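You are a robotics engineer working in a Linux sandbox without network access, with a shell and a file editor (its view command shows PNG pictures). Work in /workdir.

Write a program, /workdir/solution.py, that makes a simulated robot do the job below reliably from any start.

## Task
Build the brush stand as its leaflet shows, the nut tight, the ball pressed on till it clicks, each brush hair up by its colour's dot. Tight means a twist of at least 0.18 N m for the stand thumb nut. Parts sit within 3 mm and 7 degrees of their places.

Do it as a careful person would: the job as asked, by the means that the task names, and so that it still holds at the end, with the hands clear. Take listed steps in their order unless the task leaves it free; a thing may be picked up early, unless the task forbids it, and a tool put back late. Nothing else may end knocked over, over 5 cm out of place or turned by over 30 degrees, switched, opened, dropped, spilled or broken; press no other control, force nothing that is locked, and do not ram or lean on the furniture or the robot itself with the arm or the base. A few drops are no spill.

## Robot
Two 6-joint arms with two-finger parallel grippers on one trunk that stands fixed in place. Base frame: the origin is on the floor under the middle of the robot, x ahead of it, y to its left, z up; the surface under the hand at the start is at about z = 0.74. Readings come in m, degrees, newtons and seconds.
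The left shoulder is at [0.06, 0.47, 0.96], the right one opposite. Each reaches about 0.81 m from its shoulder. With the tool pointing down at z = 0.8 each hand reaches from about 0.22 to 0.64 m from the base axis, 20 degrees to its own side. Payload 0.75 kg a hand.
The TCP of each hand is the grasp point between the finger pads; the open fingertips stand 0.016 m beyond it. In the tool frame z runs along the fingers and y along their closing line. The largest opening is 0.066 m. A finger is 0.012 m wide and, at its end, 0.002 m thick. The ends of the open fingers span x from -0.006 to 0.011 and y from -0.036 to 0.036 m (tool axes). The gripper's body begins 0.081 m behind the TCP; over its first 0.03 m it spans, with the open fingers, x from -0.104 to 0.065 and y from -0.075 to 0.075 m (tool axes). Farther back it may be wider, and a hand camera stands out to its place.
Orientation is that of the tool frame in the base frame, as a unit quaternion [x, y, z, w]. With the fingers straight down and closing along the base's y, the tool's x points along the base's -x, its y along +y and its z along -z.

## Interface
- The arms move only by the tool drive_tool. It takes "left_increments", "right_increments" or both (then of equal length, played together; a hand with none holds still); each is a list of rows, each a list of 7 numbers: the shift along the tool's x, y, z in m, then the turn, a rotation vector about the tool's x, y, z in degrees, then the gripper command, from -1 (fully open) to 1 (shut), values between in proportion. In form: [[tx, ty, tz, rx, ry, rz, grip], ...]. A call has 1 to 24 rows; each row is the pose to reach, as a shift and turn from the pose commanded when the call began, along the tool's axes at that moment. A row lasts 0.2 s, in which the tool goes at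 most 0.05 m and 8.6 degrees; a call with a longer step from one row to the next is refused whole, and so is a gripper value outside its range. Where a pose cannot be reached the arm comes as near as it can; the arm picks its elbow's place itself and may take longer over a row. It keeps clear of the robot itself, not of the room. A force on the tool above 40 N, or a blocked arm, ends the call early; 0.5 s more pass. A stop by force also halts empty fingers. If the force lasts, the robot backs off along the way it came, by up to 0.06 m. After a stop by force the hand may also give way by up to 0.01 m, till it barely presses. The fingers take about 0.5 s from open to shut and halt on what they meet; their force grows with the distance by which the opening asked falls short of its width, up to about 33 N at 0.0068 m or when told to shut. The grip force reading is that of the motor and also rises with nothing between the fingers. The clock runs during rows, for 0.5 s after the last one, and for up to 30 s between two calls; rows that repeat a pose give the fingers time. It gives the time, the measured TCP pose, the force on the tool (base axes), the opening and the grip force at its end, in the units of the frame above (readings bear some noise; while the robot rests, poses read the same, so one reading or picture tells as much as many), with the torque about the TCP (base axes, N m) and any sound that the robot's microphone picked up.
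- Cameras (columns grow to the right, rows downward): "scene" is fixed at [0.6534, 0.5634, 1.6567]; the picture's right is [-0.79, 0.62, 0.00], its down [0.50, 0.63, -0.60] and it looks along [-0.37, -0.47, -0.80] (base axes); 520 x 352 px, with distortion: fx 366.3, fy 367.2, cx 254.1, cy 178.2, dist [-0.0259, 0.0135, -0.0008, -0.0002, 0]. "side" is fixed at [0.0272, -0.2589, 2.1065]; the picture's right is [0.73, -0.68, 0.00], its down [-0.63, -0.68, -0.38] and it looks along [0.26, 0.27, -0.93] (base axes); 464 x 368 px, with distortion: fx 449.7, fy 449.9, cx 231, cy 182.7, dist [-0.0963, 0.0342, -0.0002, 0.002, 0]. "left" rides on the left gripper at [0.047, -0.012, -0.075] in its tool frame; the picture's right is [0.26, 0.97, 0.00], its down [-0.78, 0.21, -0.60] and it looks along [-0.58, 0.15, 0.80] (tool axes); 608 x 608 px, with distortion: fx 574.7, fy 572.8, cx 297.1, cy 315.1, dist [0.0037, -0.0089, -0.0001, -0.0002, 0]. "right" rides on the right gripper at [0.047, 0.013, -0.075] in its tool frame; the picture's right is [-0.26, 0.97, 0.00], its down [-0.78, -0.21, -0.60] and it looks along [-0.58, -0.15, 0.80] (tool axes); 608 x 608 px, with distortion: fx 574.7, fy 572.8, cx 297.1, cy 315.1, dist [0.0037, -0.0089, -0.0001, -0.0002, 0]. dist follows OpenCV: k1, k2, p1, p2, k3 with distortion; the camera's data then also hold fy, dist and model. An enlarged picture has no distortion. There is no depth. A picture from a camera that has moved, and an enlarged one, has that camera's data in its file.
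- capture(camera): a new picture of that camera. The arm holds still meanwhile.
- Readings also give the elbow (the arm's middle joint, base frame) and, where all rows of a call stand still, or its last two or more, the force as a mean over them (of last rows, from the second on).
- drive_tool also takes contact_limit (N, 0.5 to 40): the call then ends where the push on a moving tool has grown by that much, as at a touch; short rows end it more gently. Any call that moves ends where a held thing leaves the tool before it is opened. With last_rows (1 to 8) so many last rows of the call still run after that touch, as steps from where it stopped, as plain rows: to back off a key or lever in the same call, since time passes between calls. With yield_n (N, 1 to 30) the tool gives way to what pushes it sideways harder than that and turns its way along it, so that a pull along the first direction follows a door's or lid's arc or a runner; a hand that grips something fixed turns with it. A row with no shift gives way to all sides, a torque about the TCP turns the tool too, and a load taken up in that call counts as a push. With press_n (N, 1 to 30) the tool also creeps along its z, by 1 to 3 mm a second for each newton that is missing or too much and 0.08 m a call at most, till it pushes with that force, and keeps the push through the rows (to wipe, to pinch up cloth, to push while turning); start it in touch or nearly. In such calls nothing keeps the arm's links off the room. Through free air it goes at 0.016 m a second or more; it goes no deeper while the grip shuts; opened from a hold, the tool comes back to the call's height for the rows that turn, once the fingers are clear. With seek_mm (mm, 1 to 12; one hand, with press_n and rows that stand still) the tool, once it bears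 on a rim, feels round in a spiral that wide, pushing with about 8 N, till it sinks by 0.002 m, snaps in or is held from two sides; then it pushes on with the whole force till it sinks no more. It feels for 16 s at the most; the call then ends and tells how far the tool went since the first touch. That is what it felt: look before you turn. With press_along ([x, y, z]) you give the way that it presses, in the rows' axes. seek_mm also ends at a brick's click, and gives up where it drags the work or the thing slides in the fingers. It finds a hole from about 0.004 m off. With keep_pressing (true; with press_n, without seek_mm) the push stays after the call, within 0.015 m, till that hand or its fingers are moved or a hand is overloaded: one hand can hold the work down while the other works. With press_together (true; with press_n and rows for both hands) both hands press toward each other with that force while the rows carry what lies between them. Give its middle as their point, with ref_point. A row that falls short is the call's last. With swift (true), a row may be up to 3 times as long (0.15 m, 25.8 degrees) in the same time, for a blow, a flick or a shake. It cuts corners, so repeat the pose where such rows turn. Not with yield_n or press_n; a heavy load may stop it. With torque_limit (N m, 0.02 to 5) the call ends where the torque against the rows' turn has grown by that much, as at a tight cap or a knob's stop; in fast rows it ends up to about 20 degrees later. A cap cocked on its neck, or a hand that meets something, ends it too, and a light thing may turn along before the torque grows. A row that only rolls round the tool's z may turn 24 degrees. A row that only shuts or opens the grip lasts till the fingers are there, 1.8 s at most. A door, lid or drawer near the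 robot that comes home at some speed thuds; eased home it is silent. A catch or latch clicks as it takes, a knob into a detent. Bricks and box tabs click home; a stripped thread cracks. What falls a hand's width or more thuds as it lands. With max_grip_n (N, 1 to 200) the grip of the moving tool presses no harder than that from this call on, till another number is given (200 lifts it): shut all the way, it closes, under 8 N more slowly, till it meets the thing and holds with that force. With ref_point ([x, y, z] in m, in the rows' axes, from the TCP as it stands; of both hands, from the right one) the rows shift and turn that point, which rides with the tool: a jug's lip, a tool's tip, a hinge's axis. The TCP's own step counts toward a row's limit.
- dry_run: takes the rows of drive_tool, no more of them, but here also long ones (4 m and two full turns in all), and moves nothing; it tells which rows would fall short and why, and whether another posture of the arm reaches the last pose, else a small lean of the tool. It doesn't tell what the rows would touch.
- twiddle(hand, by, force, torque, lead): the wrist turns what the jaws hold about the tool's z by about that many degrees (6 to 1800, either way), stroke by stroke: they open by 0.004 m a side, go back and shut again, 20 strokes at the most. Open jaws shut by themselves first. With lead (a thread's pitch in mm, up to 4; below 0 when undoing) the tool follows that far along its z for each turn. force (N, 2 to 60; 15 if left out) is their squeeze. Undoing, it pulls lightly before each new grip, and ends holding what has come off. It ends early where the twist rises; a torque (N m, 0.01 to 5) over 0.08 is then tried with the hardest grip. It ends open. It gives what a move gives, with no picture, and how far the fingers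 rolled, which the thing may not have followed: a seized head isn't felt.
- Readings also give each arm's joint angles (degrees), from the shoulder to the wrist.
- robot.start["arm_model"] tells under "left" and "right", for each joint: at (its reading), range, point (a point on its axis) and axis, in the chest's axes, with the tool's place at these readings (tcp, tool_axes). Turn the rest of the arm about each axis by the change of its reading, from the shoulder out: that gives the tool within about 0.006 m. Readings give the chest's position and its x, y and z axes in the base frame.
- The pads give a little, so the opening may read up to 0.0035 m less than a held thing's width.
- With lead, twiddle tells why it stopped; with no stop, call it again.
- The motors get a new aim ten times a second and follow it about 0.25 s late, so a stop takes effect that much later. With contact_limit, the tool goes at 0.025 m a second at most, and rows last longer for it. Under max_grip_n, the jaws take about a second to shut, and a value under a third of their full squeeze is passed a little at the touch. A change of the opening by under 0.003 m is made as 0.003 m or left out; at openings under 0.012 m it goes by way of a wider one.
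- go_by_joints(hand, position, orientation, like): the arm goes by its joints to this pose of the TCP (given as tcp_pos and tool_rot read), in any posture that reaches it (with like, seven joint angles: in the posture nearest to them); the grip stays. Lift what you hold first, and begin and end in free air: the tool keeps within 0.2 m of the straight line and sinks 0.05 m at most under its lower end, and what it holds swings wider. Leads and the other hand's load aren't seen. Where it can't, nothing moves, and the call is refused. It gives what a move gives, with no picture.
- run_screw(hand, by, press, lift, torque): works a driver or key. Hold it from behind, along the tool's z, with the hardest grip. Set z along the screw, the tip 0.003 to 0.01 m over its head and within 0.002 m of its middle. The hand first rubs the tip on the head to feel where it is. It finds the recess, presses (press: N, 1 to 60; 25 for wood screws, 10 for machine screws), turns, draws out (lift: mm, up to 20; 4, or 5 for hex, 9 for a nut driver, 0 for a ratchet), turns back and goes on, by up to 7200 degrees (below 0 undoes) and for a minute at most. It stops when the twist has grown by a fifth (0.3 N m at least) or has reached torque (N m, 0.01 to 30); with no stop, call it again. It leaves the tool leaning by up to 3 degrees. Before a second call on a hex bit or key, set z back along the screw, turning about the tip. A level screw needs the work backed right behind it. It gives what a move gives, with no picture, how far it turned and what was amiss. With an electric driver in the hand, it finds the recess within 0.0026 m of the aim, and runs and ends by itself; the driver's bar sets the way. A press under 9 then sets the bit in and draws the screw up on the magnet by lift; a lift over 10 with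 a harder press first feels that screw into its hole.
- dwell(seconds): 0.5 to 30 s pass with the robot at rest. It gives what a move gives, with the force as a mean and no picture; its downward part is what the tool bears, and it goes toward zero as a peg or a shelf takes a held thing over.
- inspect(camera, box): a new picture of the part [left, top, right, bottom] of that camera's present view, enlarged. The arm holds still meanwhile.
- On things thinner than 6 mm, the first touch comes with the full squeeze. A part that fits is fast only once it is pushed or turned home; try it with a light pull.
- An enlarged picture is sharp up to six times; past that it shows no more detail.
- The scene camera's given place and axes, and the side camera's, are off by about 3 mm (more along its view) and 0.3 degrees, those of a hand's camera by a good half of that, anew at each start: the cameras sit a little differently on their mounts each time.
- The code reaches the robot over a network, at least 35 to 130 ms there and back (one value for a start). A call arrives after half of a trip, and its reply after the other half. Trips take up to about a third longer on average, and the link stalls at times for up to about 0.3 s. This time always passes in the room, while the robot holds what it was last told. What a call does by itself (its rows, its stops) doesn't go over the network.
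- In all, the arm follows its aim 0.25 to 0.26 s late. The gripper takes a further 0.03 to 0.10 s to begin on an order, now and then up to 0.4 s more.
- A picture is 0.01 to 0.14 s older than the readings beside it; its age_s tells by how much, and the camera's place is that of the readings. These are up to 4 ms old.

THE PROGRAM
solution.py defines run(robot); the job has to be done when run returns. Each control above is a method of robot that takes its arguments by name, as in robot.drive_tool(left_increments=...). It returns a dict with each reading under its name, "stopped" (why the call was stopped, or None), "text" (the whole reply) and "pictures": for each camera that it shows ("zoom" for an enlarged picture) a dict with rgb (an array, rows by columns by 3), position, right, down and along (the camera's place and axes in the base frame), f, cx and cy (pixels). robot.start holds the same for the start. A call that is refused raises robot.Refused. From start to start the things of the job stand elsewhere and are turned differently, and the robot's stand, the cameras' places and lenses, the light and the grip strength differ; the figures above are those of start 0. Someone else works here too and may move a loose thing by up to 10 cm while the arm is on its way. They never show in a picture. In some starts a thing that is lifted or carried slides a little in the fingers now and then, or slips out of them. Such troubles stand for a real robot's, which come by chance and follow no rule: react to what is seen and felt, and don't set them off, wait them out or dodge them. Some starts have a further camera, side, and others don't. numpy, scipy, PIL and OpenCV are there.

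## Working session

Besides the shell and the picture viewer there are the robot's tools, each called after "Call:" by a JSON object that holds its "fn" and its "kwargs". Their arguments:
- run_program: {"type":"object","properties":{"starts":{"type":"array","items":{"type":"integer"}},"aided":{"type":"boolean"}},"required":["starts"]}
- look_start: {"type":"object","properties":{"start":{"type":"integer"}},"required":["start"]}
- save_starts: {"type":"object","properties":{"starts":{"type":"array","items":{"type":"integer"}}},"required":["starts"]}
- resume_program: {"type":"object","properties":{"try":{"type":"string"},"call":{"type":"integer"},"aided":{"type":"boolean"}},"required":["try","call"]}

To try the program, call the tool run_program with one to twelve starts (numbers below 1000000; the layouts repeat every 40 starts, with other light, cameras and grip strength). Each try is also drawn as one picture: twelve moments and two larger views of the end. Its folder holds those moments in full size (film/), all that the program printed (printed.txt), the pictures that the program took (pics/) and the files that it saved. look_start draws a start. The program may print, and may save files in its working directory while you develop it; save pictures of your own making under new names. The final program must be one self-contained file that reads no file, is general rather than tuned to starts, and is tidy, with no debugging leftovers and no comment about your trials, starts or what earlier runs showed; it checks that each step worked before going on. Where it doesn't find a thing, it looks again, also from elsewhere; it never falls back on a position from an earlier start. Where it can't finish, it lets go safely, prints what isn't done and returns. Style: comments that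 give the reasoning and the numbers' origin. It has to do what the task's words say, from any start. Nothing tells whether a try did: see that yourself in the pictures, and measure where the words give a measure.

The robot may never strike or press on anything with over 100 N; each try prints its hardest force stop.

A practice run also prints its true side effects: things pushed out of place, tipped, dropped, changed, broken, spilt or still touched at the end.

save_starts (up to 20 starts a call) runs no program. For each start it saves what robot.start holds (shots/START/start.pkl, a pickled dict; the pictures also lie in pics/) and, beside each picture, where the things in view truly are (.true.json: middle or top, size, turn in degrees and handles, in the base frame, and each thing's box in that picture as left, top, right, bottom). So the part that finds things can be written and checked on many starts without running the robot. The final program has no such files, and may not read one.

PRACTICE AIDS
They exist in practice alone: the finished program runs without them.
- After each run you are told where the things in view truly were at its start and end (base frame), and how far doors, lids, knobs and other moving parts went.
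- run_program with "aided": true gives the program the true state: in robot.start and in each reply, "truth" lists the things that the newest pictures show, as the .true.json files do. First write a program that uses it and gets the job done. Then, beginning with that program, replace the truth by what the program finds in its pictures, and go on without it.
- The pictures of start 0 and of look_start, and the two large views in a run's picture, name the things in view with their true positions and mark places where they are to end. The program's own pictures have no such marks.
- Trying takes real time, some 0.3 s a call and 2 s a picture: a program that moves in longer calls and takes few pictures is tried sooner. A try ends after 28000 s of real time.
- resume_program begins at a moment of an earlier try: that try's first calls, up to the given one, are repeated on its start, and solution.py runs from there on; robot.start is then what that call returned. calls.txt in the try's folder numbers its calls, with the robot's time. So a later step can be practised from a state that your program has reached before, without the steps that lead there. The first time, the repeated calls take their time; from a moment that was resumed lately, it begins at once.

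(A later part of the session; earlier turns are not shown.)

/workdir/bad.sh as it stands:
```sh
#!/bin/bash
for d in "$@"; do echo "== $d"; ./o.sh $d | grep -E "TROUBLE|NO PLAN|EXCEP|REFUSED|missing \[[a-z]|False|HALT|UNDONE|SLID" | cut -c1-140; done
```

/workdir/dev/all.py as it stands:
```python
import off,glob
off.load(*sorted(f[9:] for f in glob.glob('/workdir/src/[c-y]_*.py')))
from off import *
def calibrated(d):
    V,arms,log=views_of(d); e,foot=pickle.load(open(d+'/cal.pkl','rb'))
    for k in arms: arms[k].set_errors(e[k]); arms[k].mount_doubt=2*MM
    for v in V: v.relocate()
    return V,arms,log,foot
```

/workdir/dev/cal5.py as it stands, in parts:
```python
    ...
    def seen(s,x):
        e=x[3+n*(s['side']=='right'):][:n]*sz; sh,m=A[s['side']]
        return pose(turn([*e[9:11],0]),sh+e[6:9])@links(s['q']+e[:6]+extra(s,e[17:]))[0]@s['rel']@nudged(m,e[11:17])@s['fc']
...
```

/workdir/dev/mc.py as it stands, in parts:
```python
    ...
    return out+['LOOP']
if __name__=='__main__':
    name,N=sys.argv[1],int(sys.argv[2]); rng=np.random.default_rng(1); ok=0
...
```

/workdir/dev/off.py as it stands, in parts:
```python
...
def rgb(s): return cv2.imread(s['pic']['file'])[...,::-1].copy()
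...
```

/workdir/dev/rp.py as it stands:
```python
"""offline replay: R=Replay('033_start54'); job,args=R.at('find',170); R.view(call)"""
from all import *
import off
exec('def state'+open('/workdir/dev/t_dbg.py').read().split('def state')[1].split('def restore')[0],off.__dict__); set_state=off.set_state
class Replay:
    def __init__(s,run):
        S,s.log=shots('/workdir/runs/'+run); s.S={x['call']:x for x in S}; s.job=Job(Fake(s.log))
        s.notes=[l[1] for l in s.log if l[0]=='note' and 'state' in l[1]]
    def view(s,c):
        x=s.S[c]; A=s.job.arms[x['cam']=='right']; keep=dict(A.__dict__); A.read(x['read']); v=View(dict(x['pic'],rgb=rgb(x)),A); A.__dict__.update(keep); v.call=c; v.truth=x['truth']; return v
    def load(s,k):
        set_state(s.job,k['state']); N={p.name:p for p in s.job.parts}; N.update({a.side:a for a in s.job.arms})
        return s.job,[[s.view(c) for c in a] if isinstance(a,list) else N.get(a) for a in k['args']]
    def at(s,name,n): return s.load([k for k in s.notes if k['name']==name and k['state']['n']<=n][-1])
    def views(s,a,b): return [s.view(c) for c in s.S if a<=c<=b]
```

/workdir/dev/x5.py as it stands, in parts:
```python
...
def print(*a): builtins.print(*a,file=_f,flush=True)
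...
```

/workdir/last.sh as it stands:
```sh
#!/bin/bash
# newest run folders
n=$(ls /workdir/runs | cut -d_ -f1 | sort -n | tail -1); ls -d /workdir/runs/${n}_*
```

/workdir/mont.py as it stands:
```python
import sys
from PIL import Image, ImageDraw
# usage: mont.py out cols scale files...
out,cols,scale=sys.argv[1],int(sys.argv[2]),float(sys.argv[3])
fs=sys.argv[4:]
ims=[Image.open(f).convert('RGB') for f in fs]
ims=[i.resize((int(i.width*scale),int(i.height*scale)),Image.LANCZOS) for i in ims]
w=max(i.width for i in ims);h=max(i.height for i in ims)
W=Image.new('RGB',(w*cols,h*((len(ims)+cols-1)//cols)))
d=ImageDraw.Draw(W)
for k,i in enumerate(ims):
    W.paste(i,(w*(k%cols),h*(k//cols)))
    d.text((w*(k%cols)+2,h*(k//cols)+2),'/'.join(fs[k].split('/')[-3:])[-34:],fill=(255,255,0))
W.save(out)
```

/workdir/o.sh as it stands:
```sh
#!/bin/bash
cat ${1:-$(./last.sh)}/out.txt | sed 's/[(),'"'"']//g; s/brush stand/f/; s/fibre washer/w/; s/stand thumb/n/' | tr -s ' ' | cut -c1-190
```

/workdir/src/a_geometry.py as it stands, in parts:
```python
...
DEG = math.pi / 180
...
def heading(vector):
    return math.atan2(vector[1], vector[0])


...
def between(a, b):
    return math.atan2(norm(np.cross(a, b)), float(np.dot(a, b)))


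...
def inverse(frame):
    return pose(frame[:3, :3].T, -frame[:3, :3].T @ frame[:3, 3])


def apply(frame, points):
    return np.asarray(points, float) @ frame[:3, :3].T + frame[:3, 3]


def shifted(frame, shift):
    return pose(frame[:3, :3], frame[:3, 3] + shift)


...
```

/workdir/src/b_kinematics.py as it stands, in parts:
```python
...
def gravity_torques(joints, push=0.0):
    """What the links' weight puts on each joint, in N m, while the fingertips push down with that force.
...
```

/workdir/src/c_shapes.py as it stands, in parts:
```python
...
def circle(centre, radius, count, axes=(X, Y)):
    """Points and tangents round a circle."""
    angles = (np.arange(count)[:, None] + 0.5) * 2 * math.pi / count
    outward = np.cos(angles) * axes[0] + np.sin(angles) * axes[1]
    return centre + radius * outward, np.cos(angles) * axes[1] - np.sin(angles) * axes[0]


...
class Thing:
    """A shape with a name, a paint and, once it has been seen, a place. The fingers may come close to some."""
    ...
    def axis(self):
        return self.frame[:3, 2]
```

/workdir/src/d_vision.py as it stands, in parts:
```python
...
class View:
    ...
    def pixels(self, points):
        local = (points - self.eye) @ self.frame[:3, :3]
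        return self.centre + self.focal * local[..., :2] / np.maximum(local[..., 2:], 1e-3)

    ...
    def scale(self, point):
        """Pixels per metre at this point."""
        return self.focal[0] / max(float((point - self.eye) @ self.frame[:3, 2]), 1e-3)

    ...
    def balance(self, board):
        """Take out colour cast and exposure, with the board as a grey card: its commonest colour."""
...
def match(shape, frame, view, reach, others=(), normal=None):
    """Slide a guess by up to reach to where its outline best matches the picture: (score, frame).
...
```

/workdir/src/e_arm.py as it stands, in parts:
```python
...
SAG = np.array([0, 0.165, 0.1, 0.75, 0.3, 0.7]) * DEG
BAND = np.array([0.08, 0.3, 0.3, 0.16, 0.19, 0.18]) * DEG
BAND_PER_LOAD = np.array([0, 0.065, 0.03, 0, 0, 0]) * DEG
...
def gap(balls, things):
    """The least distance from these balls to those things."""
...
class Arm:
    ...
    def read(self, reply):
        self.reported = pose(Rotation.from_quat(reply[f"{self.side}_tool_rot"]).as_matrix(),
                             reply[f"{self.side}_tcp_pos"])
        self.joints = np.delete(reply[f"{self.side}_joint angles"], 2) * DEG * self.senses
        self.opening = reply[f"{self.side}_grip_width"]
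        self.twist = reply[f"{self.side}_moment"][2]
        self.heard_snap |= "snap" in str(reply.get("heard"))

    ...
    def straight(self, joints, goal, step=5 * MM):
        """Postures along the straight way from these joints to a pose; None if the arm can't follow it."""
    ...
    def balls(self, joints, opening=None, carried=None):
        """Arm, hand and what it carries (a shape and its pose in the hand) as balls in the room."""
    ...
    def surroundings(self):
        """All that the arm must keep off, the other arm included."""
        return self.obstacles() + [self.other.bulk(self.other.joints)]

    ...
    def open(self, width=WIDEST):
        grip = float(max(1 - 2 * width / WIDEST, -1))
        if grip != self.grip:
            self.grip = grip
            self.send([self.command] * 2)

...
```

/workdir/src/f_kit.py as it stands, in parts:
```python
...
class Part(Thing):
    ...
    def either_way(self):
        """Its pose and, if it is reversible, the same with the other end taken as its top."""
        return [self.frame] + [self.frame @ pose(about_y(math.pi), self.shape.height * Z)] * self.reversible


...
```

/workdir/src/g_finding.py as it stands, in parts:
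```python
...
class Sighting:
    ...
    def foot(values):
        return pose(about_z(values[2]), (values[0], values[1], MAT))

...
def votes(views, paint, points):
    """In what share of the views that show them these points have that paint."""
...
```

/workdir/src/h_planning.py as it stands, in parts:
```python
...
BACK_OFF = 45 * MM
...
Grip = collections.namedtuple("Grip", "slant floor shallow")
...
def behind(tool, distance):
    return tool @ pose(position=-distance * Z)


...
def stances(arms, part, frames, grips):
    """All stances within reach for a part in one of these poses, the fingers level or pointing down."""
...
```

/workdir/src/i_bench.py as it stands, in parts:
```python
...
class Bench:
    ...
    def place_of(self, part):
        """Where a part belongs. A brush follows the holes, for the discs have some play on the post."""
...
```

```bash
cd /workdir && sed -i 's/|UNDONE|SLID//; s/cut -c1-140/cut -c1-120 | uniq -f1/' bad.sh; ./bad.sh runs/041_start8[6-9] runs/041_start9* | grep -v "NO PLAN"; ./o.sh runs/041_start81 | grep -iE "ball|DONE (tig|true)|holes" | tail -8; python mont.py /tmp/m1.png 6 0.42 $(ls runs/041_start80/pics/*.png | tail -12)
```

```text
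== runs/041_start86
[653] TROUBLE in travel : the left arm did not get there []
[665] TROUBLE in fit : no grip reaches the ball []
[674] TROUBLE in fit : no grip reaches the ball []
[709] confirm ball False 0.13 lean 45 at [-282 424 -12] cpu 2
[719] FIND cpu 1 missing [ball] [ball None]
[745] FIND cpu 6 missing [ball] []
[745] TROUBLE in locate : the ball is not to be seen []
[757] FIND cpu 1 missing [ball] [ball None]
[790] TROUBLE in fit : no grip reaches the ball []
[800] TROUBLE in fit : no grip reaches the ball []
[809] TROUBLE in fit : no grip reaches the ball []
== runs/041_start87
[120] PLAN short sleeve right slant 10 strain 1.1 0.0 crowd 0.0 0.0 HALT [ 0.352 -0.078] lean 0 cpu 4
[239] TROUBLE in fit : no grip reaches the long sleeve []
[248] TROUBLE in fit : no grip reaches the long sleeve []
[287] confirm long sleeve False 0.37 err [-428.2 18.5 -2.5] lean 88/T90 cpu 2
[297] FIND cpu 1 missing [long sleeve] [long sleeve None]
[330] TROUBLE in fit : no grip reaches the long sleeve []
[339] TROUBLE in fit : no grip reaches the long sleeve []
[348] TROUBLE in fit : no grip reaches the long sleeve []
[356] TROUBLE in fit : no grip reaches the long sleeve []
== runs/041_start88
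[219] TROUBLE in measure : the long sleeve is not where it should be [0.08 0.1]
[229] confirm long sleeve False 0.09 err [68.4 65.7 -6.6] lean 38/T0 cpu 2
[247] TROUBLE in fit : no grip reaches the long sleeve []
[283] TROUBLE in fit : no grip reaches the long sleeve []
[292] TROUBLE in fit : no grip reaches the long sleeve []
[301] TROUBLE in fit : no grip reaches the long sleeve []
[310] TROUBLE in fit : no grip reaches the long sleeve []
== runs/041_start89
[125] confirm short sleeve False 0.16 err [-32.1 -58.8 -0.8] lean 91/T90 cpu 2
[135] FIND cpu 1 missing [short sleeve] [short sleeve None]
[161] FIND cpu 13 missing [thumb nut] []
[169] TROUBLE in fit : no grip reaches the short sleeve []
[178] TROUBLE in fit : no grip reaches the short sleeve []
[213] confirm short sleeve False 0.15 err [206.1 40.8 29.9] lean 34/T90 cpu 2
[230] confirm short sleeve False 0.18 err [6.5 3.5 10.4] lean 83/T90 cpu 2
[265] confirm short sleeve False 0.29 err [-79.8 -431.9 26.5] lean 33/T90 cpu 2
[265] TROUBLE in locate : the short sleeve is not to be seen [0.29 0.28 0.29]
[285] confirm short sleeve False 0.19 err [-60.1 -161.9 1.9] lean 91/T90 cpu 2
[311] FIND cpu 14 missing [thumb nut] []
[319] confirm short sleeve False 0.17 err [-38.0 -90.8 2.7] lean 86/T90 cpu 2
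[319] TROUBLE in locate : the short sleeve is not to be seen [0.18 0.18 0.17]
[338] TROUBLE in fit : no grip reaches the short sleeve []
[347] confirm short sleeve False 0.34 err [-55.9 -155.1 -22.6] lean 90/T90 cpu 2
[364] TROUBLE in fit : no grip reaches the short sleeve []
== runs/041_start93
[663] TROUBLE in tighten : the nut does not read as tight []
[682] TROUBLE in pick : stopped in row 8 left hand: the held thing left the tool; the commanded pose is now the measured
== runs/041_start94
[65] FIND cpu 35 missing [ball] []
[730] FIND cpu 1 missing [ball] [ball None]
[760] TROUBLE in travel : the left arm did not get there []
[771] confirm ball False 0.31 lean 46 at [-265 537 -3] cpu 2
[781] FIND cpu 1 missing [ball] [ball None]
[807] FIND cpu 6 missing [ball] []
[807] TROUBLE in locate : the ball is not to be seen []
[843] confirm ball False 0.34 lean 74 at [-295 479 13] cpu 3
[853] FIND cpu 1 missing [ball] [ball None]
[887] confirm ball False 0.29 lean 46 at [-242 510 9] cpu 2
[887] TROUBLE in locate : the ball is not to be seen [0.28 0.28 0.29]
[899] FIND cpu 1 missing [ball] [ball None]
[925] FIND cpu 4 missing [ball blue brush] []
[925] TROUBLE in locate : the ball is not to be seen []
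[945] confirm ball False 0.08 lean 98 at [90 -523 16] cpu 2
[979] PLAN ball right slant 140 strain 0.6 0.3 crowd 0.4 0.0 HALT [ 0.408 -0.005] lean 104 cpu 14
[1019] PLAN ball left slant 60 strain 0.3 0.0 crowd 0.0 0.0 HALT [0.408 0.006] lean 0 cpu 2
[1118] TROUBLE in home_in : the right arm cant go straight there []
[1132] confirm black brush False 0.29 err [134.4 32.4 217.7] lean 5/T90 cpu 1
[1142] FIND cpu 1 missing [black brush] [black brush None]
[1176] confirm black brush False 0.31 err [-40.6 -5.3 75.8] lean 53/T90 cpu 1
[1176] TROUBLE in locate : the black brush is not to be seen [0.31]
[762] holes [err [0.0 0.0 0.5] lean 0 yaw -3.1/T0-4 err [0.0 0.0 1.0] lean 0 yaw -3.7/T0-4] -0.0
[798] holes [err [0.0 0.0 0.5] lean 0 yaw -0.8/T0-1 err [0.0 0.0 1.0] lean 0 yaw 0.4/T00] -0.0
[798] DONE true_up
[806] confirm ball True 0.70 lean 0 at [-150 -212 11] cpu 3
[806] PLAN ball right slant 26 strain 0.3 0.0 crowd 0.0 0.0 cpu 0
[834] DONE fit ball
[846] DONE press_ball
[858] holes [err [0.0 0.0 0.5] lean 0 yaw -0.8/T0-1 err [0.0 0.0 1.0] lean 0 yaw 0.3/T00] -0.0
```

View /tmp/m1.png

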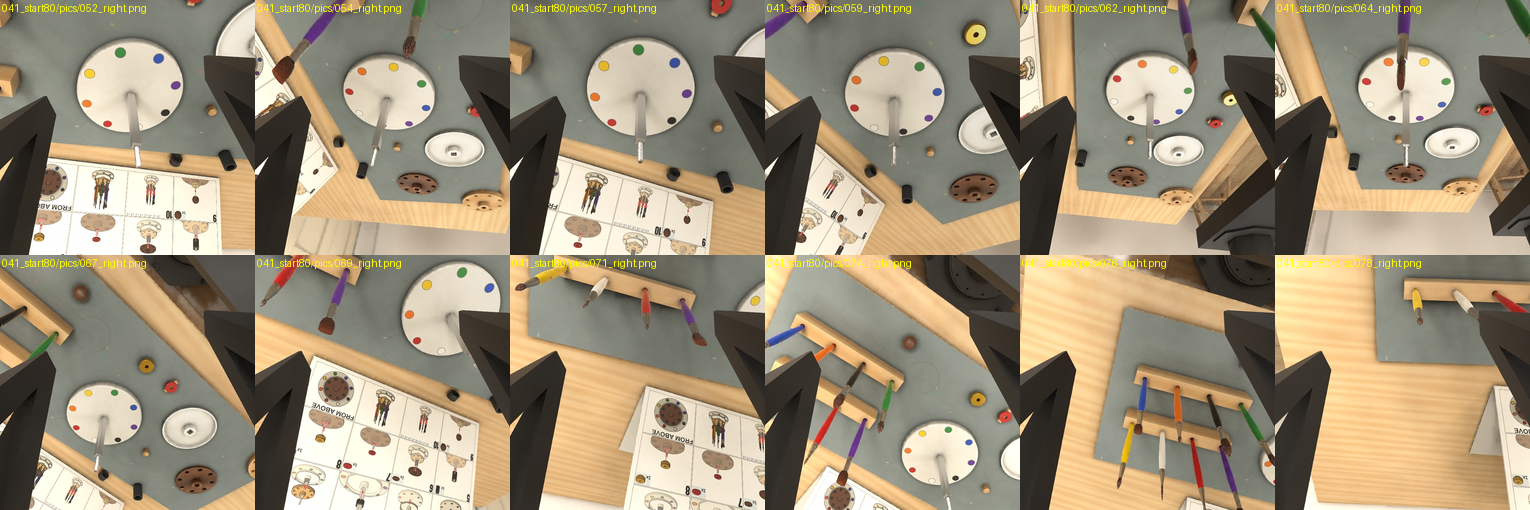

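```bash
cd /workdir && for s in 85:716 86:665 87:239 88:247 89:169; do r=runs/041_start${s%:*}; ./o.sh $r | grep "^\[${s#*:}\] confirm"; done; python mont.py /tmp/m1.png 6 0.42 $(for s in 85:071[246] 86:066[135] 87:023[579] 88:024[357] 89:016[579] 89:012[135]; do ls runs/041_start${s%:*}/dbg_${s#*:}_confirm.jpg; done)
```

```text
[716] confirm ball True 0.71 lean 76 at [170 -150 -1] cpu 3
[665] confirm ball True 0.69 lean 0 at [117 -39 12] cpu 3
[239] confirm long sleeve True 0.55 err [1.8 1.7 -0.6] lean 90/T90 cpu 2
[247] confirm long sleeve True 0.92 err [-0.0 0.8 0.3] lean 0/T0 cpu 2
[169] confirm short sleeve True 0.76 err [1.3 0.9 0.1] lean 90/T90 cpu 2
```

View /tmp/m1.png

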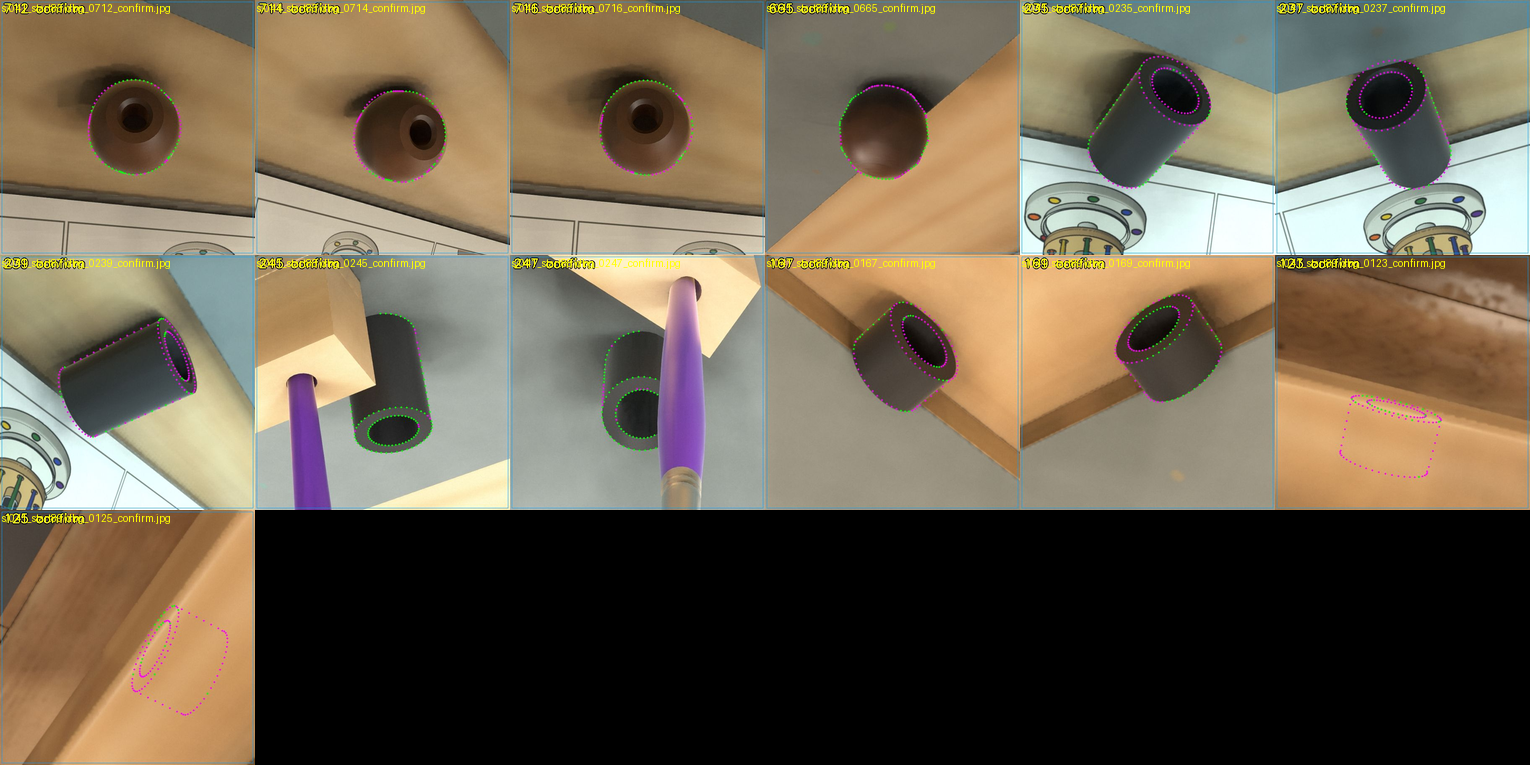

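```bash
cd /workdir && cat > dev/b3.py <<'E'
"""collect all ball confirm view sets -> /tmp/balls.pkl (light)"""
from rp import *
import re
def cases(pat='ball',runs=None):
    for d in runs or sorted(glob.glob('/workdir/runs/04*_start*')):
        if not os.path.exists(d+'/out.txt'): continue
        L=[(int(m[1]),m[2]) for l in open(d+'/out.txt') if (m:=re.match(r'\[(\d+)\]\s+confirm (%s.*)'%pat,l))]
        if not L: continue
        R=Replay(os.path.basename(d))
        for n,txt in L:
            k=[k for k in R.notes if k['name']=='confirm' and k['state']['n']<n][-1]; job,(p,)=R.load(k); V=R.views(k['state']['n']+1,n)
            if len(V)<2: continue
            for v in V: v.balance(job.board)
            after=[k for k in R.notes if k['state']['n']>=n]
            yield os.path.basename(d),n,txt,job,p,V,(after[0]['state']['parts'][job.parts.index(p)]['frame'] if after else None)
def crop(v,c,r=.016,size=150,draw=None):
    u=v.pixels(c); h=r*v.scale(c); M=np.array([[size/2/h,0,size/2-u[0]*size/2/h],[0,size/2/h,size/2-u[1]*size/2/h]])
    im=cv2.warpAffine(cv2.GaussianBlur(v.rgb,(0,0),.6),M,(size,size)); im=np.uint8(255*(im/255)**.7)
    if draw is not None:
        for q in draw: cv2.circle(im,tuple(((M@np.r_[q,1])*16).astype(int).tolist()),10,(0,255,0),-1,cv2.LINE_AA,4)
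    return im
def sheet(tiles,cols,f='/tmp/m1.png'):
    tiles=tiles+[0*tiles[0]]*(-len(tiles)%cols); cv2.imwrite(f,np.vstack([np.hstack(tiles[i:i+cols]) for i in range(0,len(tiles),cols)])[...,::-1])
if __name__=='__main__':
    T=[]
    for r,n,txt,job,p,V,fr in cases('ball True'):
        if fr is None or r[-2:] in('85','86') and n>730: continue
        t=np.hstack([crop(v,apply(fr,p.shape.middle),size=125,draw=v.pixels(apply(fr,circle(0*Z,.007,12)[0]))) for v in (V*2)[:3]]); cv2.putText(t,'%s:%d L%.0f'%(r[-2:],n,between(fr[:3,2],Z)/DEG),(2,12),0,.45,(255,255,0),1); T.append(t)
    sheet(T,4); print(len(T))
E
./py dev/b3.py
```

```text
30
```

View /tmp/m1.png

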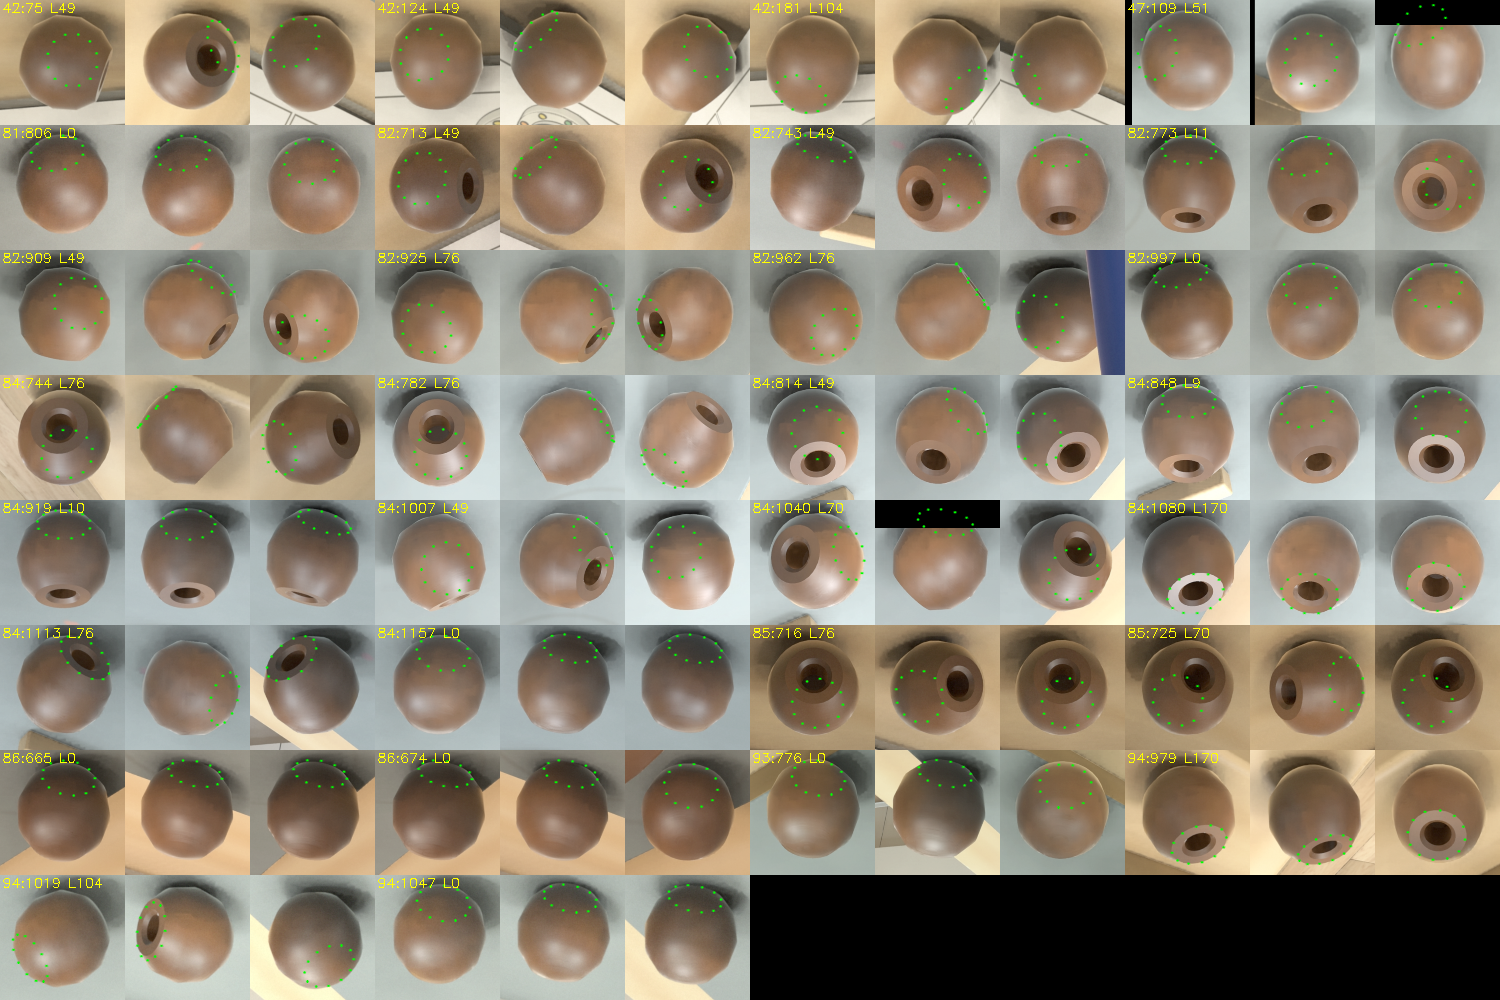

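```bash
cd /workdir && cat > dev/np1.py <<'E'
from rp import *
def why(st):
    arm,tool=st.arm,st.frame@st.hold; m=-.0008 if st.grip.shallow else .001
    w=lambda j,o,T: min(T,key=lambda t:gap(arm.balls(j,o),[t])-.001*(not t.close)).name
    if gap(arm.balls(st.joints,st.part.width),st.things)<m: return 'at:'+w(st.joints,st.part.width,st.things)
    up,back=(arm.straight(st.joints,g,.015) for g in(shifted(tool,st.lift*Z),behind(tool,BACK_OFF)))
    if not(up and back): return 'noup' if not up else 'noback'
    if st.crowding<9e9: return 'OK'
    T=st.things+[Thing('itself',st.part.shape,st.frame,True)]
    j=min([st.joints,*up,*back],key=lambda j:gap(arm.balls(j,st.part.width+.007),T)); return 'way:'+w(j,st.part.width+.007,T)
if __name__=='__main__':
  for a in sys.argv[1:]:
    r,n=a.split(':'); R=Replay(r); job,(p,*_)=R.at('plan',int(n)); print(a,p.name,(apply(inverse(job.board),p.middle)*1e3).round(),p.axis.round(2))
    G=[Grip(s,p.floor,sh) for s in p.slants for sh in(False,True)]
    print(' seat',collections.Counter(why(s) for s in stances(job.arms,p,[shifted(job.place_of(p),p.drop*Z)],G)))
    print(' here',collections.Counter(why(s) for s in stances(job.arms,p,p.either_way(),[Grip(s,p.floor,True) for s in range(-170,180,10)])))
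E
./py dev/np1.py 041_start85:716 041_start86:665 041_start87:239 041_start88:247 041_start89:169
```

```text
041_start85:716 ball [ 193. -156.   -0.] [-0.72 -0.65  0.24]
 seat Counter({'OK': 230, 'noup': 34})
 here Counter()
041_start86:665 ball [145. -36.  11.] [ 0. -0.  1.]
 seat Counter({'OK': 248, 'noup': 36})
 here Counter({'at:guide disc': 23, 'at:socket disc': 13, 'at:board': 10, 'at:table': 6, 'at:foot': 6, 'at:drip dish': 2, 'at:long sleeve': 2})
041_start87:239 long sleeve [ 185. -106.   -1.] [ 1.    0.06 -0.  ]
 seat Counter({'OK': 284, 'noup': 60, 'at:unseen brush': 4})
 here Counter({'at:unseen brush': 70, 'at:board': 41, 'at:far rack': 6, 'at:table': 3})
041_start88:247 long sleeve [  65. -161.   17.] [-0. -0.  1.]
 seat Counter({'OK': 472, 'noup': 60, 'noback': 4})
 here Counter({'at:unseen brush': 511, 'at:far rack': 160, 'at:board': 142, 'at:table': 132, 'at:socket disc': 69, 'at:foot': 46, 'at:near rack': 42, 'way:far rack': 16, 'at:drip dish': 10, 'way:socket disc': 4})
041_start89:169 short sleeve [-166.  182.   -1.] [ 1.   -0.02  0.  ]
 seat Counter({'OK': 254, 'at:unseen brush': 44, 'noup': 22, 'way:unseen brush': 2})
 here Counter({'at:deck': 1079, 'at:board': 616, 'at:table': 291})
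```

```bash
cd /workdir && cat > /tmp/t.py <<'E'
from rp import *
np.set_printoptions(precision=1,suppress=True,linewidth=200)
for r,n in(('041_start82',703),('041_start85',704),('041_start94',760)):
    L=pickle.load(open('runs/%s/log.pkl'%r,'rb')) if 0 else pickle.load(open('/workdir/runs/%s/log.pkl'%r,'rb'))
    for nm,k,x in L:
        if x.get('call') in(n-1,n): print(r,x['call'],nm,x.get('left_joint angles'),x.get('left_tcp_pos'),[l for l in x['text'].split('\n') if 'reach' in l][:1])
R=Replay('041_start83'); job,a=R.at('confirm',297); A=job.arms[0]
print(A.joints/DEG,A.opening,sorted((round(gap(A.balls(A.joints,.066),[t])*1e3,1),t.name) for t in A.surroundings())[:3])
E
./py /tmp/t.py; ./o.sh runs/041_start93 | sed -n '/DONE fit thumb/,/DONE true_up/p' | sed 's/\[[0-9]*\] stroke/s/; s/measure.* h /h/; s/^\[[0-9]*\] h/h/' | tr '\n' ' ' | cut -c1-2500
```

```text
041_start82 702 drive_tool [61.7, 41.7, 0.0, 61.6, -26.2, 79.2, 101.9] [0.3888, 0.0429, 0.8958] []
041_start82 703 drive_tool [47.1, 7.6, 0.0, 114.5, -0.3, 0.9, 30.5] [0.4149, 0.0891, 0.9813] ["left hand out of reach, approached as far as the arm can: row 15 (row 15: the arm can't take that pose from this posture; short by 0.017 m and 5.0 degrees)"]
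041_start85 703 drive_tool [60.1, 45.6, 0.0, 56.8, -28.9, 73.5, 87.8] [0.4242, 0.0237, 0.8871] []
041_start85 704 drive_tool [47.3, 22.8, 0.0, 97.0, -24.9, 0.7, 47.0] [0.4701, 0.0267, 0.9632] ["left hand out of reach, approached as far as the arm can: row 13 (row 13: the arm can't take that pose from this posture; short by 0.018 m and 5.0 degrees)"]
041_start94 759 inspect None None []
041_start94 760 drive_tool [-30.4, 16.4, 0.0, 128.7, -101.5, 1.4, 116.2] [0.4269, 0.6913, 0.8217] ["left hand out of reach, approached as far as the arm can: row 11 (row 11: the arm can't take that pose from this posture; short by 0.006 m and 2.0 degrees)"]
[-50.3  33.9  71.1   4.9  49.2 -13.8] 0.0394 [(np.float64(32.8), 'foot'), (np.float64(39.3), 'guide disc'), (np.float64(56.5), 'deck')]
[366] DONE fit thumb nut [374] confirm thumb nut True 0.82 err [0.2 -0.3 0.1] lean 0/T0 cpu 2 [374] DONE fit thumb nut h5.2 h5.3 h5.3 s 0.13 h5.1 s 0.15 h5.1 s 0.15 h4.7 s 0.15 h4.4 s 0.12 h4.2 s 0.13 h3.9 s 0.12 h1.4 s 0.13 h1.3 s 0.09 h1.1 s 0.13 h0.7 s 0.05 s 0.06 s 0.07 s 0.06 s 0.05 s 0.07 s 0.06 s 0.06 s 0.09 s 0.05 s 0.07 s 0.10 s 0.11 s 0.06 s 0.07 s 0.07 s 0.07 s 0.06 s 0.06 s 0.09 s 0.06 s 0.06 s 0.05 s 0.11 s 0.06 s 0.03 s 0.06 s 0.06 s 0.07 s 0.08 s 0.08 s 0.09 s 0.07 s 0.11 s 0.10 s 0.16 [663] TROUBLE in tighten : the nut does not read as tight [] [665] DONE recover [673] confirm thumb nut True 0.76 err [-7.8 -1.0 0.0] lean 0/T0 cpu 2 [673] PLAN thumb nut left slant 26 strain 0.0 0.0 crowd 0.0 0.1 cpu 0 h-0.5 h-0.7 [682] STOPPED drive_tool stopped in row 8 left hand: the held thing left the tool; the commanded pose is now the measured one [682] TROUBLE in pick : stopped in row 8 left hand: the held thing left the tool; the commanded pose is now the measured one [0.82 0.82] [686] DONE recover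 [699] locate_stand 0.68 [508.21 42.61] holes [err [0.0 -1.0 0.5] lean 0 yaw -4.5/T0-4 err [0.0 0.0 1.0] lean 0 yaw -4.6/T0-5] -1.1 h-0.9 h-0.9 s -0.21 s -0.20 s -0.36 [733] locate_stand 0.53 [508.17 42.45] holes [err [0.0 0.0 0.5] lean 0 yaw 0.1/T00 err [0.0 0.0 1.0] lean 0 yaw -6.0/T02] -1.1 h-0.7 h-0.8 s -0.33 s -0.32 s -0.34 s -0.36 [769] locate_stand 0.68 [508.24 42.49] holes [err [0.0 0.0 0.5] lean 0 yaw 0.1/T00 err [0.0 0.0 1.0] lean 0 yaw 2.4/T03] -1.0 [769] DONE true_up 
```

```bash
cd /workdir && cat > /tmp/t.py <<'E'
from rp import *
np.set_printoptions(precision=1,suppress=True,linewidth=200)
for r,a,b in(('041_start93',416,432),('041_start81',560,572)):
    R=Replay(r); job,_=R.at('measure',a); A=job.arms[0]; f0=None
    side=[('left' if 'left_increments' in k else 'right') for nm,k,x in R.log if nm=='drive_tool' and x['call']>=a][0]; A=job.arms[side=='right']
    for nm,k,x in R.log:
        if a<=x.get('call',-1)<=b:
            A.read(x); T={t['name']:t for t in x.get('truth') or ()}
            if nm=='drive_tool': print(x['call'],'open %.1f'%(A.opening*1e3),'az %.0f'%(heading(A.tool[:,1])/DEG),'nut in tool',apply(inverse(A.tool),job.nut.middle)*1e3,'F',np.array(x[side+'_wrist_force'])@A.tool[:3,:3])
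            else: print('   ',[(n[:9],t['centre'],t['yaw']) for n,t in T.items() if 'nut' in n or 'foot' in n])
R=Replay('041_start93')
print([(x['call'],t['centre'][:2],t['yaw']) for nm,k,x in R.log if 380<x.get('call',0)<700 for t in x.get('truth') or () if 'guide' in t['name']][:18:2])
from b3 import sheet
T=[]
for r,c in(('041_start89',167),('041_start89',169),('041_start87',235),('041_start87',239)):
    R=Replay(r); job,_=R.at('confirm',c); v=R.view(c); im=v.rgb.copy()
    for z in(0,-.012):
      for sx in(-1,1):
        for q in v.pixels(apply(job.board,[(sx*.165,y,z) for y in np.arange(-.4,.4,.002)])):
            if abs(q).max()<999: cv2.circle(im,tuple(q.astype(int).tolist()),2,(255,0,0) if z else(0,0,255),-1)
    T.append(cv2.resize(im,(330,330))); print(r,apply(inverse(job.foot.frame),job.board[:3,3])*1e3,heading((inverse(job.foot.frame)@job.board)[:,0])/DEG)
sheet(T,4)
E
./py /tmp/t.py
```

```text
416 open 24.7 az 8 nut in tool [ 1.1 -0.1  9.9] F [ 12.4 -12.4   0.4]
417 open 35.5 az 8 nut in tool [ 0.8 -0.5  9.8] F [ 1.2 -1.5 -0.5]
418 open 35.5 az 92 nut in tool [ 5.3  0.6 12.8] F [11.2 15.6 -4. ]Traceback (most recent call last):
  File "/tmp/t.py", line 8, in <module>
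    A.read(x); T={t['name']:t for t in x.get('truth') or ()}
    ~~~~~~^^^
  File "src/e_arm.py", line 69, in read
    self.reported = pose(Rotation.from_quat(reply[f"{self.side}_tool_rot"]).as_matrix(),
                                            ~~~~~^^^^^^^^^^^^^^^^^^^^^^^^^
KeyError: 'left_tool_rot'
```

View /tmp/m1.png

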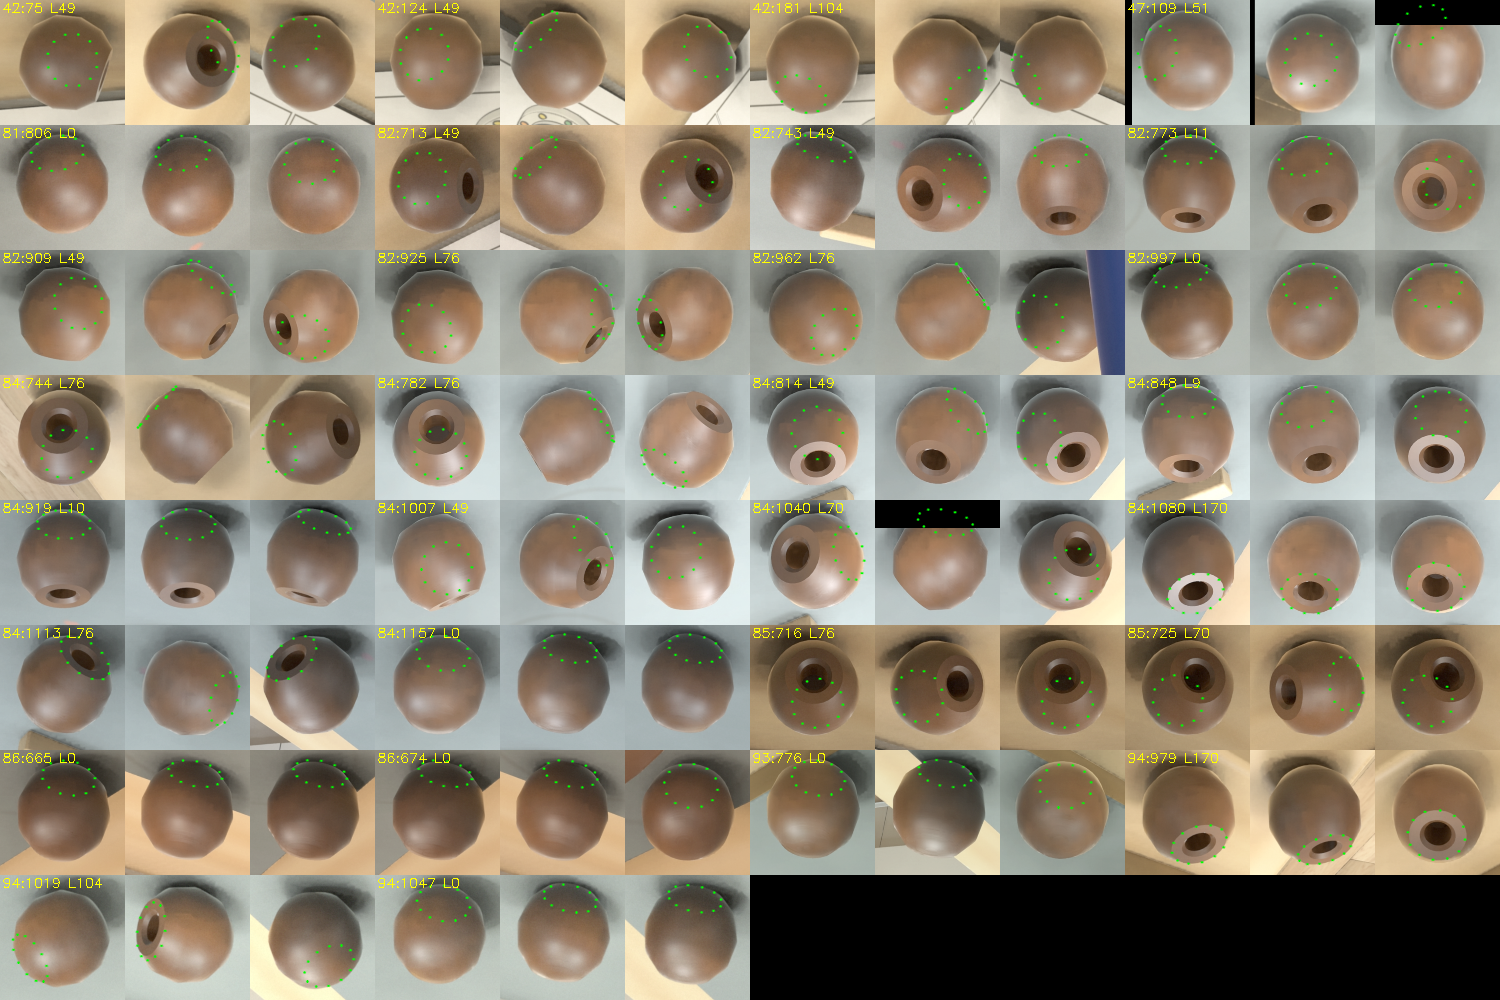

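```bash
cd /workdir && rm /tmp/m1.png; sed -i "s/            A.read(x); T=/            nm=='drive_tool' and A.read(x); T=/" /tmp/t.py; ./py /tmp/t.py
```

```text
416 open 24.7 az 8 nut in tool [ 1.1 -0.1  9.9] F [ 12.4 -12.4   0.4]
417 open 35.5 az 8 nut in tool [ 0.8 -0.5  9.8] F [ 1.2 -1.5 -0.5]
418 open 35.5 az 92 nut in tool [ 5.3  0.6 12.8] F [11.2 15.6 -4. ]
    [('brush sta', [0.513, 0.041, 0.825], -90.0), ('stand thu', [0.513, 0.041, 0.885], -70.0)]
420 open 35.5 az 92 nut in tool [2.7 0.1 8.1] F [-6.5 -6.7 -0.1]
421 open 24.5 az 92 nut in tool [ 3.  -0.2  7.8] F [-3.9 -6.2 -1.1]
422 open 24.5 az 8 nut in tool [2.6 2.8 8.3] F [ 11.7 -11.8   2.2]
423 open 35.5 az 8 nut in tool [2.6 2.4 7.9] F [ 2.4 -2.4 -0.3]
424 open 35.5 az 92 nut in tool [ 6.  -0.2 13.3] F [12.8 17.3 -3.4]
    [('brush sta', [0.511, 0.039, 0.825], -92.0), ('stand thu', [0.511, 0.039, 0.885], -156.0)]
426 open 35.5 az 92 nut in tool [ 3.5 -0.1  9.2] F [-3.7 -4.1 -2. ]
427 open 24.5 az 92 nut in tool [3.3 1.  9.3] F [10.1 15.5 -5.3]
428 open 24.5 az 8 nut in tool [5.5 2.7 7.8] F [ 7.8 -8.5 -0.5]
429 open 36.5 az 8 nut in tool [3.5 1.3 8.4] F [ 10.6 -10.2  -3.8]
430 open 36.5 az 92 nut in tool [ 3.7 -0.9 11. ] F [12.1 17.  -4.2]
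    [('brush sta', [0.511, 0.039, 0.825], -92.0), ('stand thu', [0.511, 0.039, 0.884], 120.0)]
432 open 36.5 az 92 nut in tool [ 1.9 -0.3  9.5] F [-0.7 -0.1 -3.3]
    [('brush sta', [0.467, -0.047, 0.825], -90.0), ('stand thu', [0.467, -0.047, 0.884], -146.0)]
561 open 35.7 az 172 nut in tool [ 5.6  2.4 11.5] F [14.  11.8 -2.3]
562 open 24.9 az 172 nut in tool [ 6.5  0.4 11.4] F [ 5.6  6.  -5. ]
563 open 24.9 az 88 nut in tool [ 6.4 -0.2 11.1] F [  8.1 -13.4  -2.4]
564 open 35.7 az 88 nut in tool [ 5.1  1.3 10.8] F [ 11.5 -15.9  -1.8]
565 open 35.7 az 172 nut in tool [ 4.7  1.  11.6] F [14.3 11.9 -2.4]
    [('brush sta', [0.467, -0.047, 0.825], -90.0), ('stand thu', [0.467, -0.047, 0.884], 126.0)]
567 open 35.7 az 172 nut in tool [ 4.7  1.  11.6] F [13.3 11.7 -2.8]
568 open 24.9 az 172 nut in tool [ 5.   0.3 11.4] F [13.6 13.3 -4.6]
569 open 24.9 az 88 nut in tool [ 4.8 -0.3 11. ] F [ 10.2 -14.9  -1.9]
570 open 35.9 az 88 nut in tool [ 5.   0.1 10.9] F [ 10.1 -12.9  -1.8]
571 open 35.9 az 172 nut in tool [ 4.3  1.3 11.5] F [11.1  8.8 -3.6]
    [('brush sta', [0.467, -0.047, 0.825], -90.0), ('stand thu', [0.467, -0.047, 0.884], 41.0)]
[(381, [0.513, 0.04], 91.0), (383, [0.513, 0.04], 91.0), (385, [0.513, 0.04], 91.0), (387, [0.513, 0.04], 91.0), (389, [0.513, 0.04], 91.0), (391, [0.513, 0.04], 91.0), (393, [0.513, 0.04], 91.0), (395, [0.513, 0.04], 91.0), (397, [0.513, 0.04], 91.0)]
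041_start89 [-32.5  -0.    0. ] -4.755809032706411e-16
041_start89 [-32.5  -0.    0. ] -4.755809032706411e-16
041_start87 [-27.5  -0.    0. ] -1.185719634567799e-20
041_start87 [-27.5  -0.    0. ] -1.185719634567799e-20
```

View /tmp/m1.png

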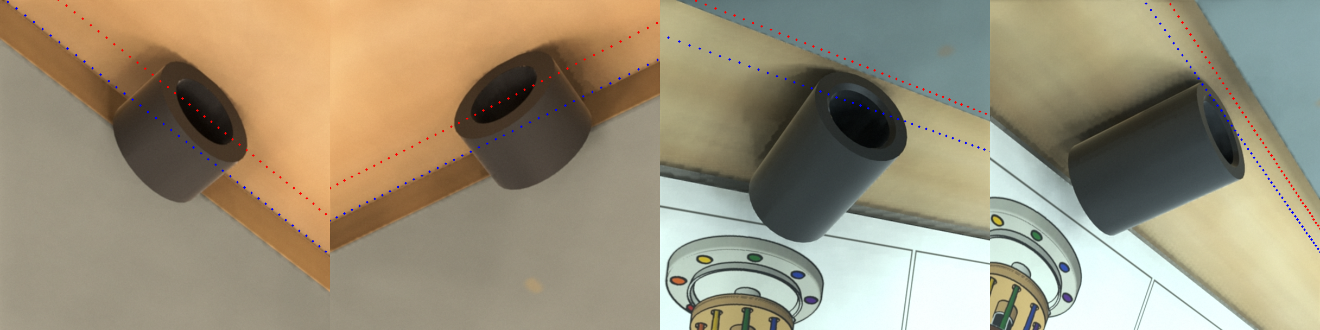

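```bash
cd /workdir && cat > /tmp/t.py <<'E'
from rp import *
np.set_printoptions(precision=2,suppress=True,linewidth=200)
for s in (81,84,86,87,89,93):
    R=Replay('041_start%d'%s); job,_=R.at('find',65); V=R.views(0,65); F=job.foot.frame; out=[]
    for a,b in(((.13,-.35,0),(.13,.35,0)),((-.19,-.35,0),(-.19,.35,0)),((-.18,.4,0),(.12,.4,0)),((-.18,-.4,0),(.12,-.4,0))):
        P=np.linspace(a,b,60); n=X if a[0]==b[0] else Y; ds=np.arange(-.015,.0151,.0005); S=[]
        for v in V: v.tones is None and v.balance(job.board)
        g=np.array([np.mean(votes(V,'grey',apply(F,P+d*n))) for d in ds]); h=(g.max()+g.min())/2
        out.append((P[0]@n+ds[abs(g-h).argmin()])*1e3)
    print(s,np.array(out))
for s in (81,82,84,85,86,93,94):
    R=Replay('041_start%d'%s)
    for i in(0,1):
        D=[];seen=set()
        for k in R.notes:
            a=k['state']['arms'][i]
            if a['command_known'] and a['grip']!=1 and a['joints'].tobytes() not in seen: seen.add(a['joints'].tobytes()); D.append((a['command']-a['joints'],gravity_torques(a['joints']),a['trend'],a['aim']-a['joints']))
        e,l,t,m=map(np.array,zip(*D)); b=t*(BAND+BAND_PER_LOAD*abs(l)); e=e+SAG*l
        print(s,i,len(D),'band x',(e*b).sum(0)/(b*b).sum(0),'mean',m.mean(0)/DEG,'sd',m.std(0)/DEG)
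E
./py /tmp/t.py
```

```text
81 [ 129.  -189.5  398.5 -399.5]
84 [ 129.  -189.5  399.5 -399.5]
86 [ 129.  -189.5  399.  -399.5]
87 [ 129. -190.  400. -399.]
89 [ 129.  -189.5  399.5 -399.5]
93 [ 129.  -189.5  399.  -399.5]
81 0 28 band x [1.4  1.15 1.2  0.83 0.74 0.54] mean [-0.04 -0.04  0.06 -0.07 -0.12 -0.13] sd [0.19 0.2  0.26 0.25 0.3  0.33]
81 1 60 band x [1.17 1.09 0.8  0.45 0.04 0.81] mean [-0.03 -0.01  0.24 -0.12 -0.21  0.15] sd [0.11 0.24 0.4  0.28 0.29 0.31]
82 0 75 band x [1.57 1.18 1.11 0.41 0.87 0.8 ] mean [ 0.06  0.17 -0.17 -0.06 -0.01  0.04] sd [0.17 0.19 0.3  0.27 0.24 0.34]
82 1 21 band x [1.5  1.02 1.02 2.42 0.09 0.67] mean [-0.02  0.15 -0.1   0.58  0.02 -0.21] sd [0.15 0.16 0.2  0.6  0.27 0.57]
84 0 46 band x [ 0.5   1.2   1.19  0.07  0.63 -0.23] mean [-0.08  0.16 -0.14 -0.03  0.03 -0.24] sd [0.17 0.26 0.31 0.31 0.24 0.42]
84 1 83 band x [0.92 1.12 1.33 0.3  0.78 0.67] mean [ 0.05  0.12 -0.24 -0.07  0.02  0.1 ] sd [0.19 0.2  0.36 0.28 0.26 0.29]
85 0 53 band x [1.16 0.89 0.45 0.56 0.39 1.15] mean [ 0.   -0.16  0.22 -0.13 -0.15  0.02] sd [0.15 0.39 0.55 0.21 0.29 0.31]
85 1 16 band x [0.76 1.07 0.67 0.5  0.64 0.52] mean [-0.01 -0.   -0.01 -0.04  0.1   0.05] sd [0.17 0.33 0.58 0.18 0.31 0.25]
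86 0 67 band x [ 0.28  1.09  0.62 -0.06  0.57  0.13] mean [ 0.06  0.05 -0.07 -0.11  0.06  0.02] sd [0.14 0.21 0.34 0.34 0.26 0.35]
86 1 7 band x [ 0.1   1.22  0.63 -0.03  0.64  0.35] mean [-0.05 -0.02 -0.14  0.16  0.25  0.12] sd [0.23 0.21 0.32 0.08 0.23 0.25]
93 0 67 band x [0.88 1.04 0.74 0.   0.08 0.65] mean [ 0.02 -0.03  0.08 -0.09 -0.05 -0.03] sd [0.13 0.25 0.47 0.47 0.32 0.51]
93 1 6 band x [-0.29  0.78  0.24  0.59  0.95  2.46] mean [-0.24 -0.2   0.11 -0.01  0.05 -0.07] sd [0.27 0.38 0.45 0.24 0.12 0.38]
94 0 92 band x [1.09 1.23 1.5  0.56 0.95 0.63] mean [-0.03  0.22 -0.28  0.01  0.19 -0.09] sd [0.2  0.37 0.69 0.37 0.5  0.44]
94 1 23 band x [1.43 1.12 0.99 0.17 0.73 0.47] mean [-0.07 -0.02 -0.08  0.06  0.05  0.04] sd [0.36 0.23 0.25 0.16 0.21 0.39]
```

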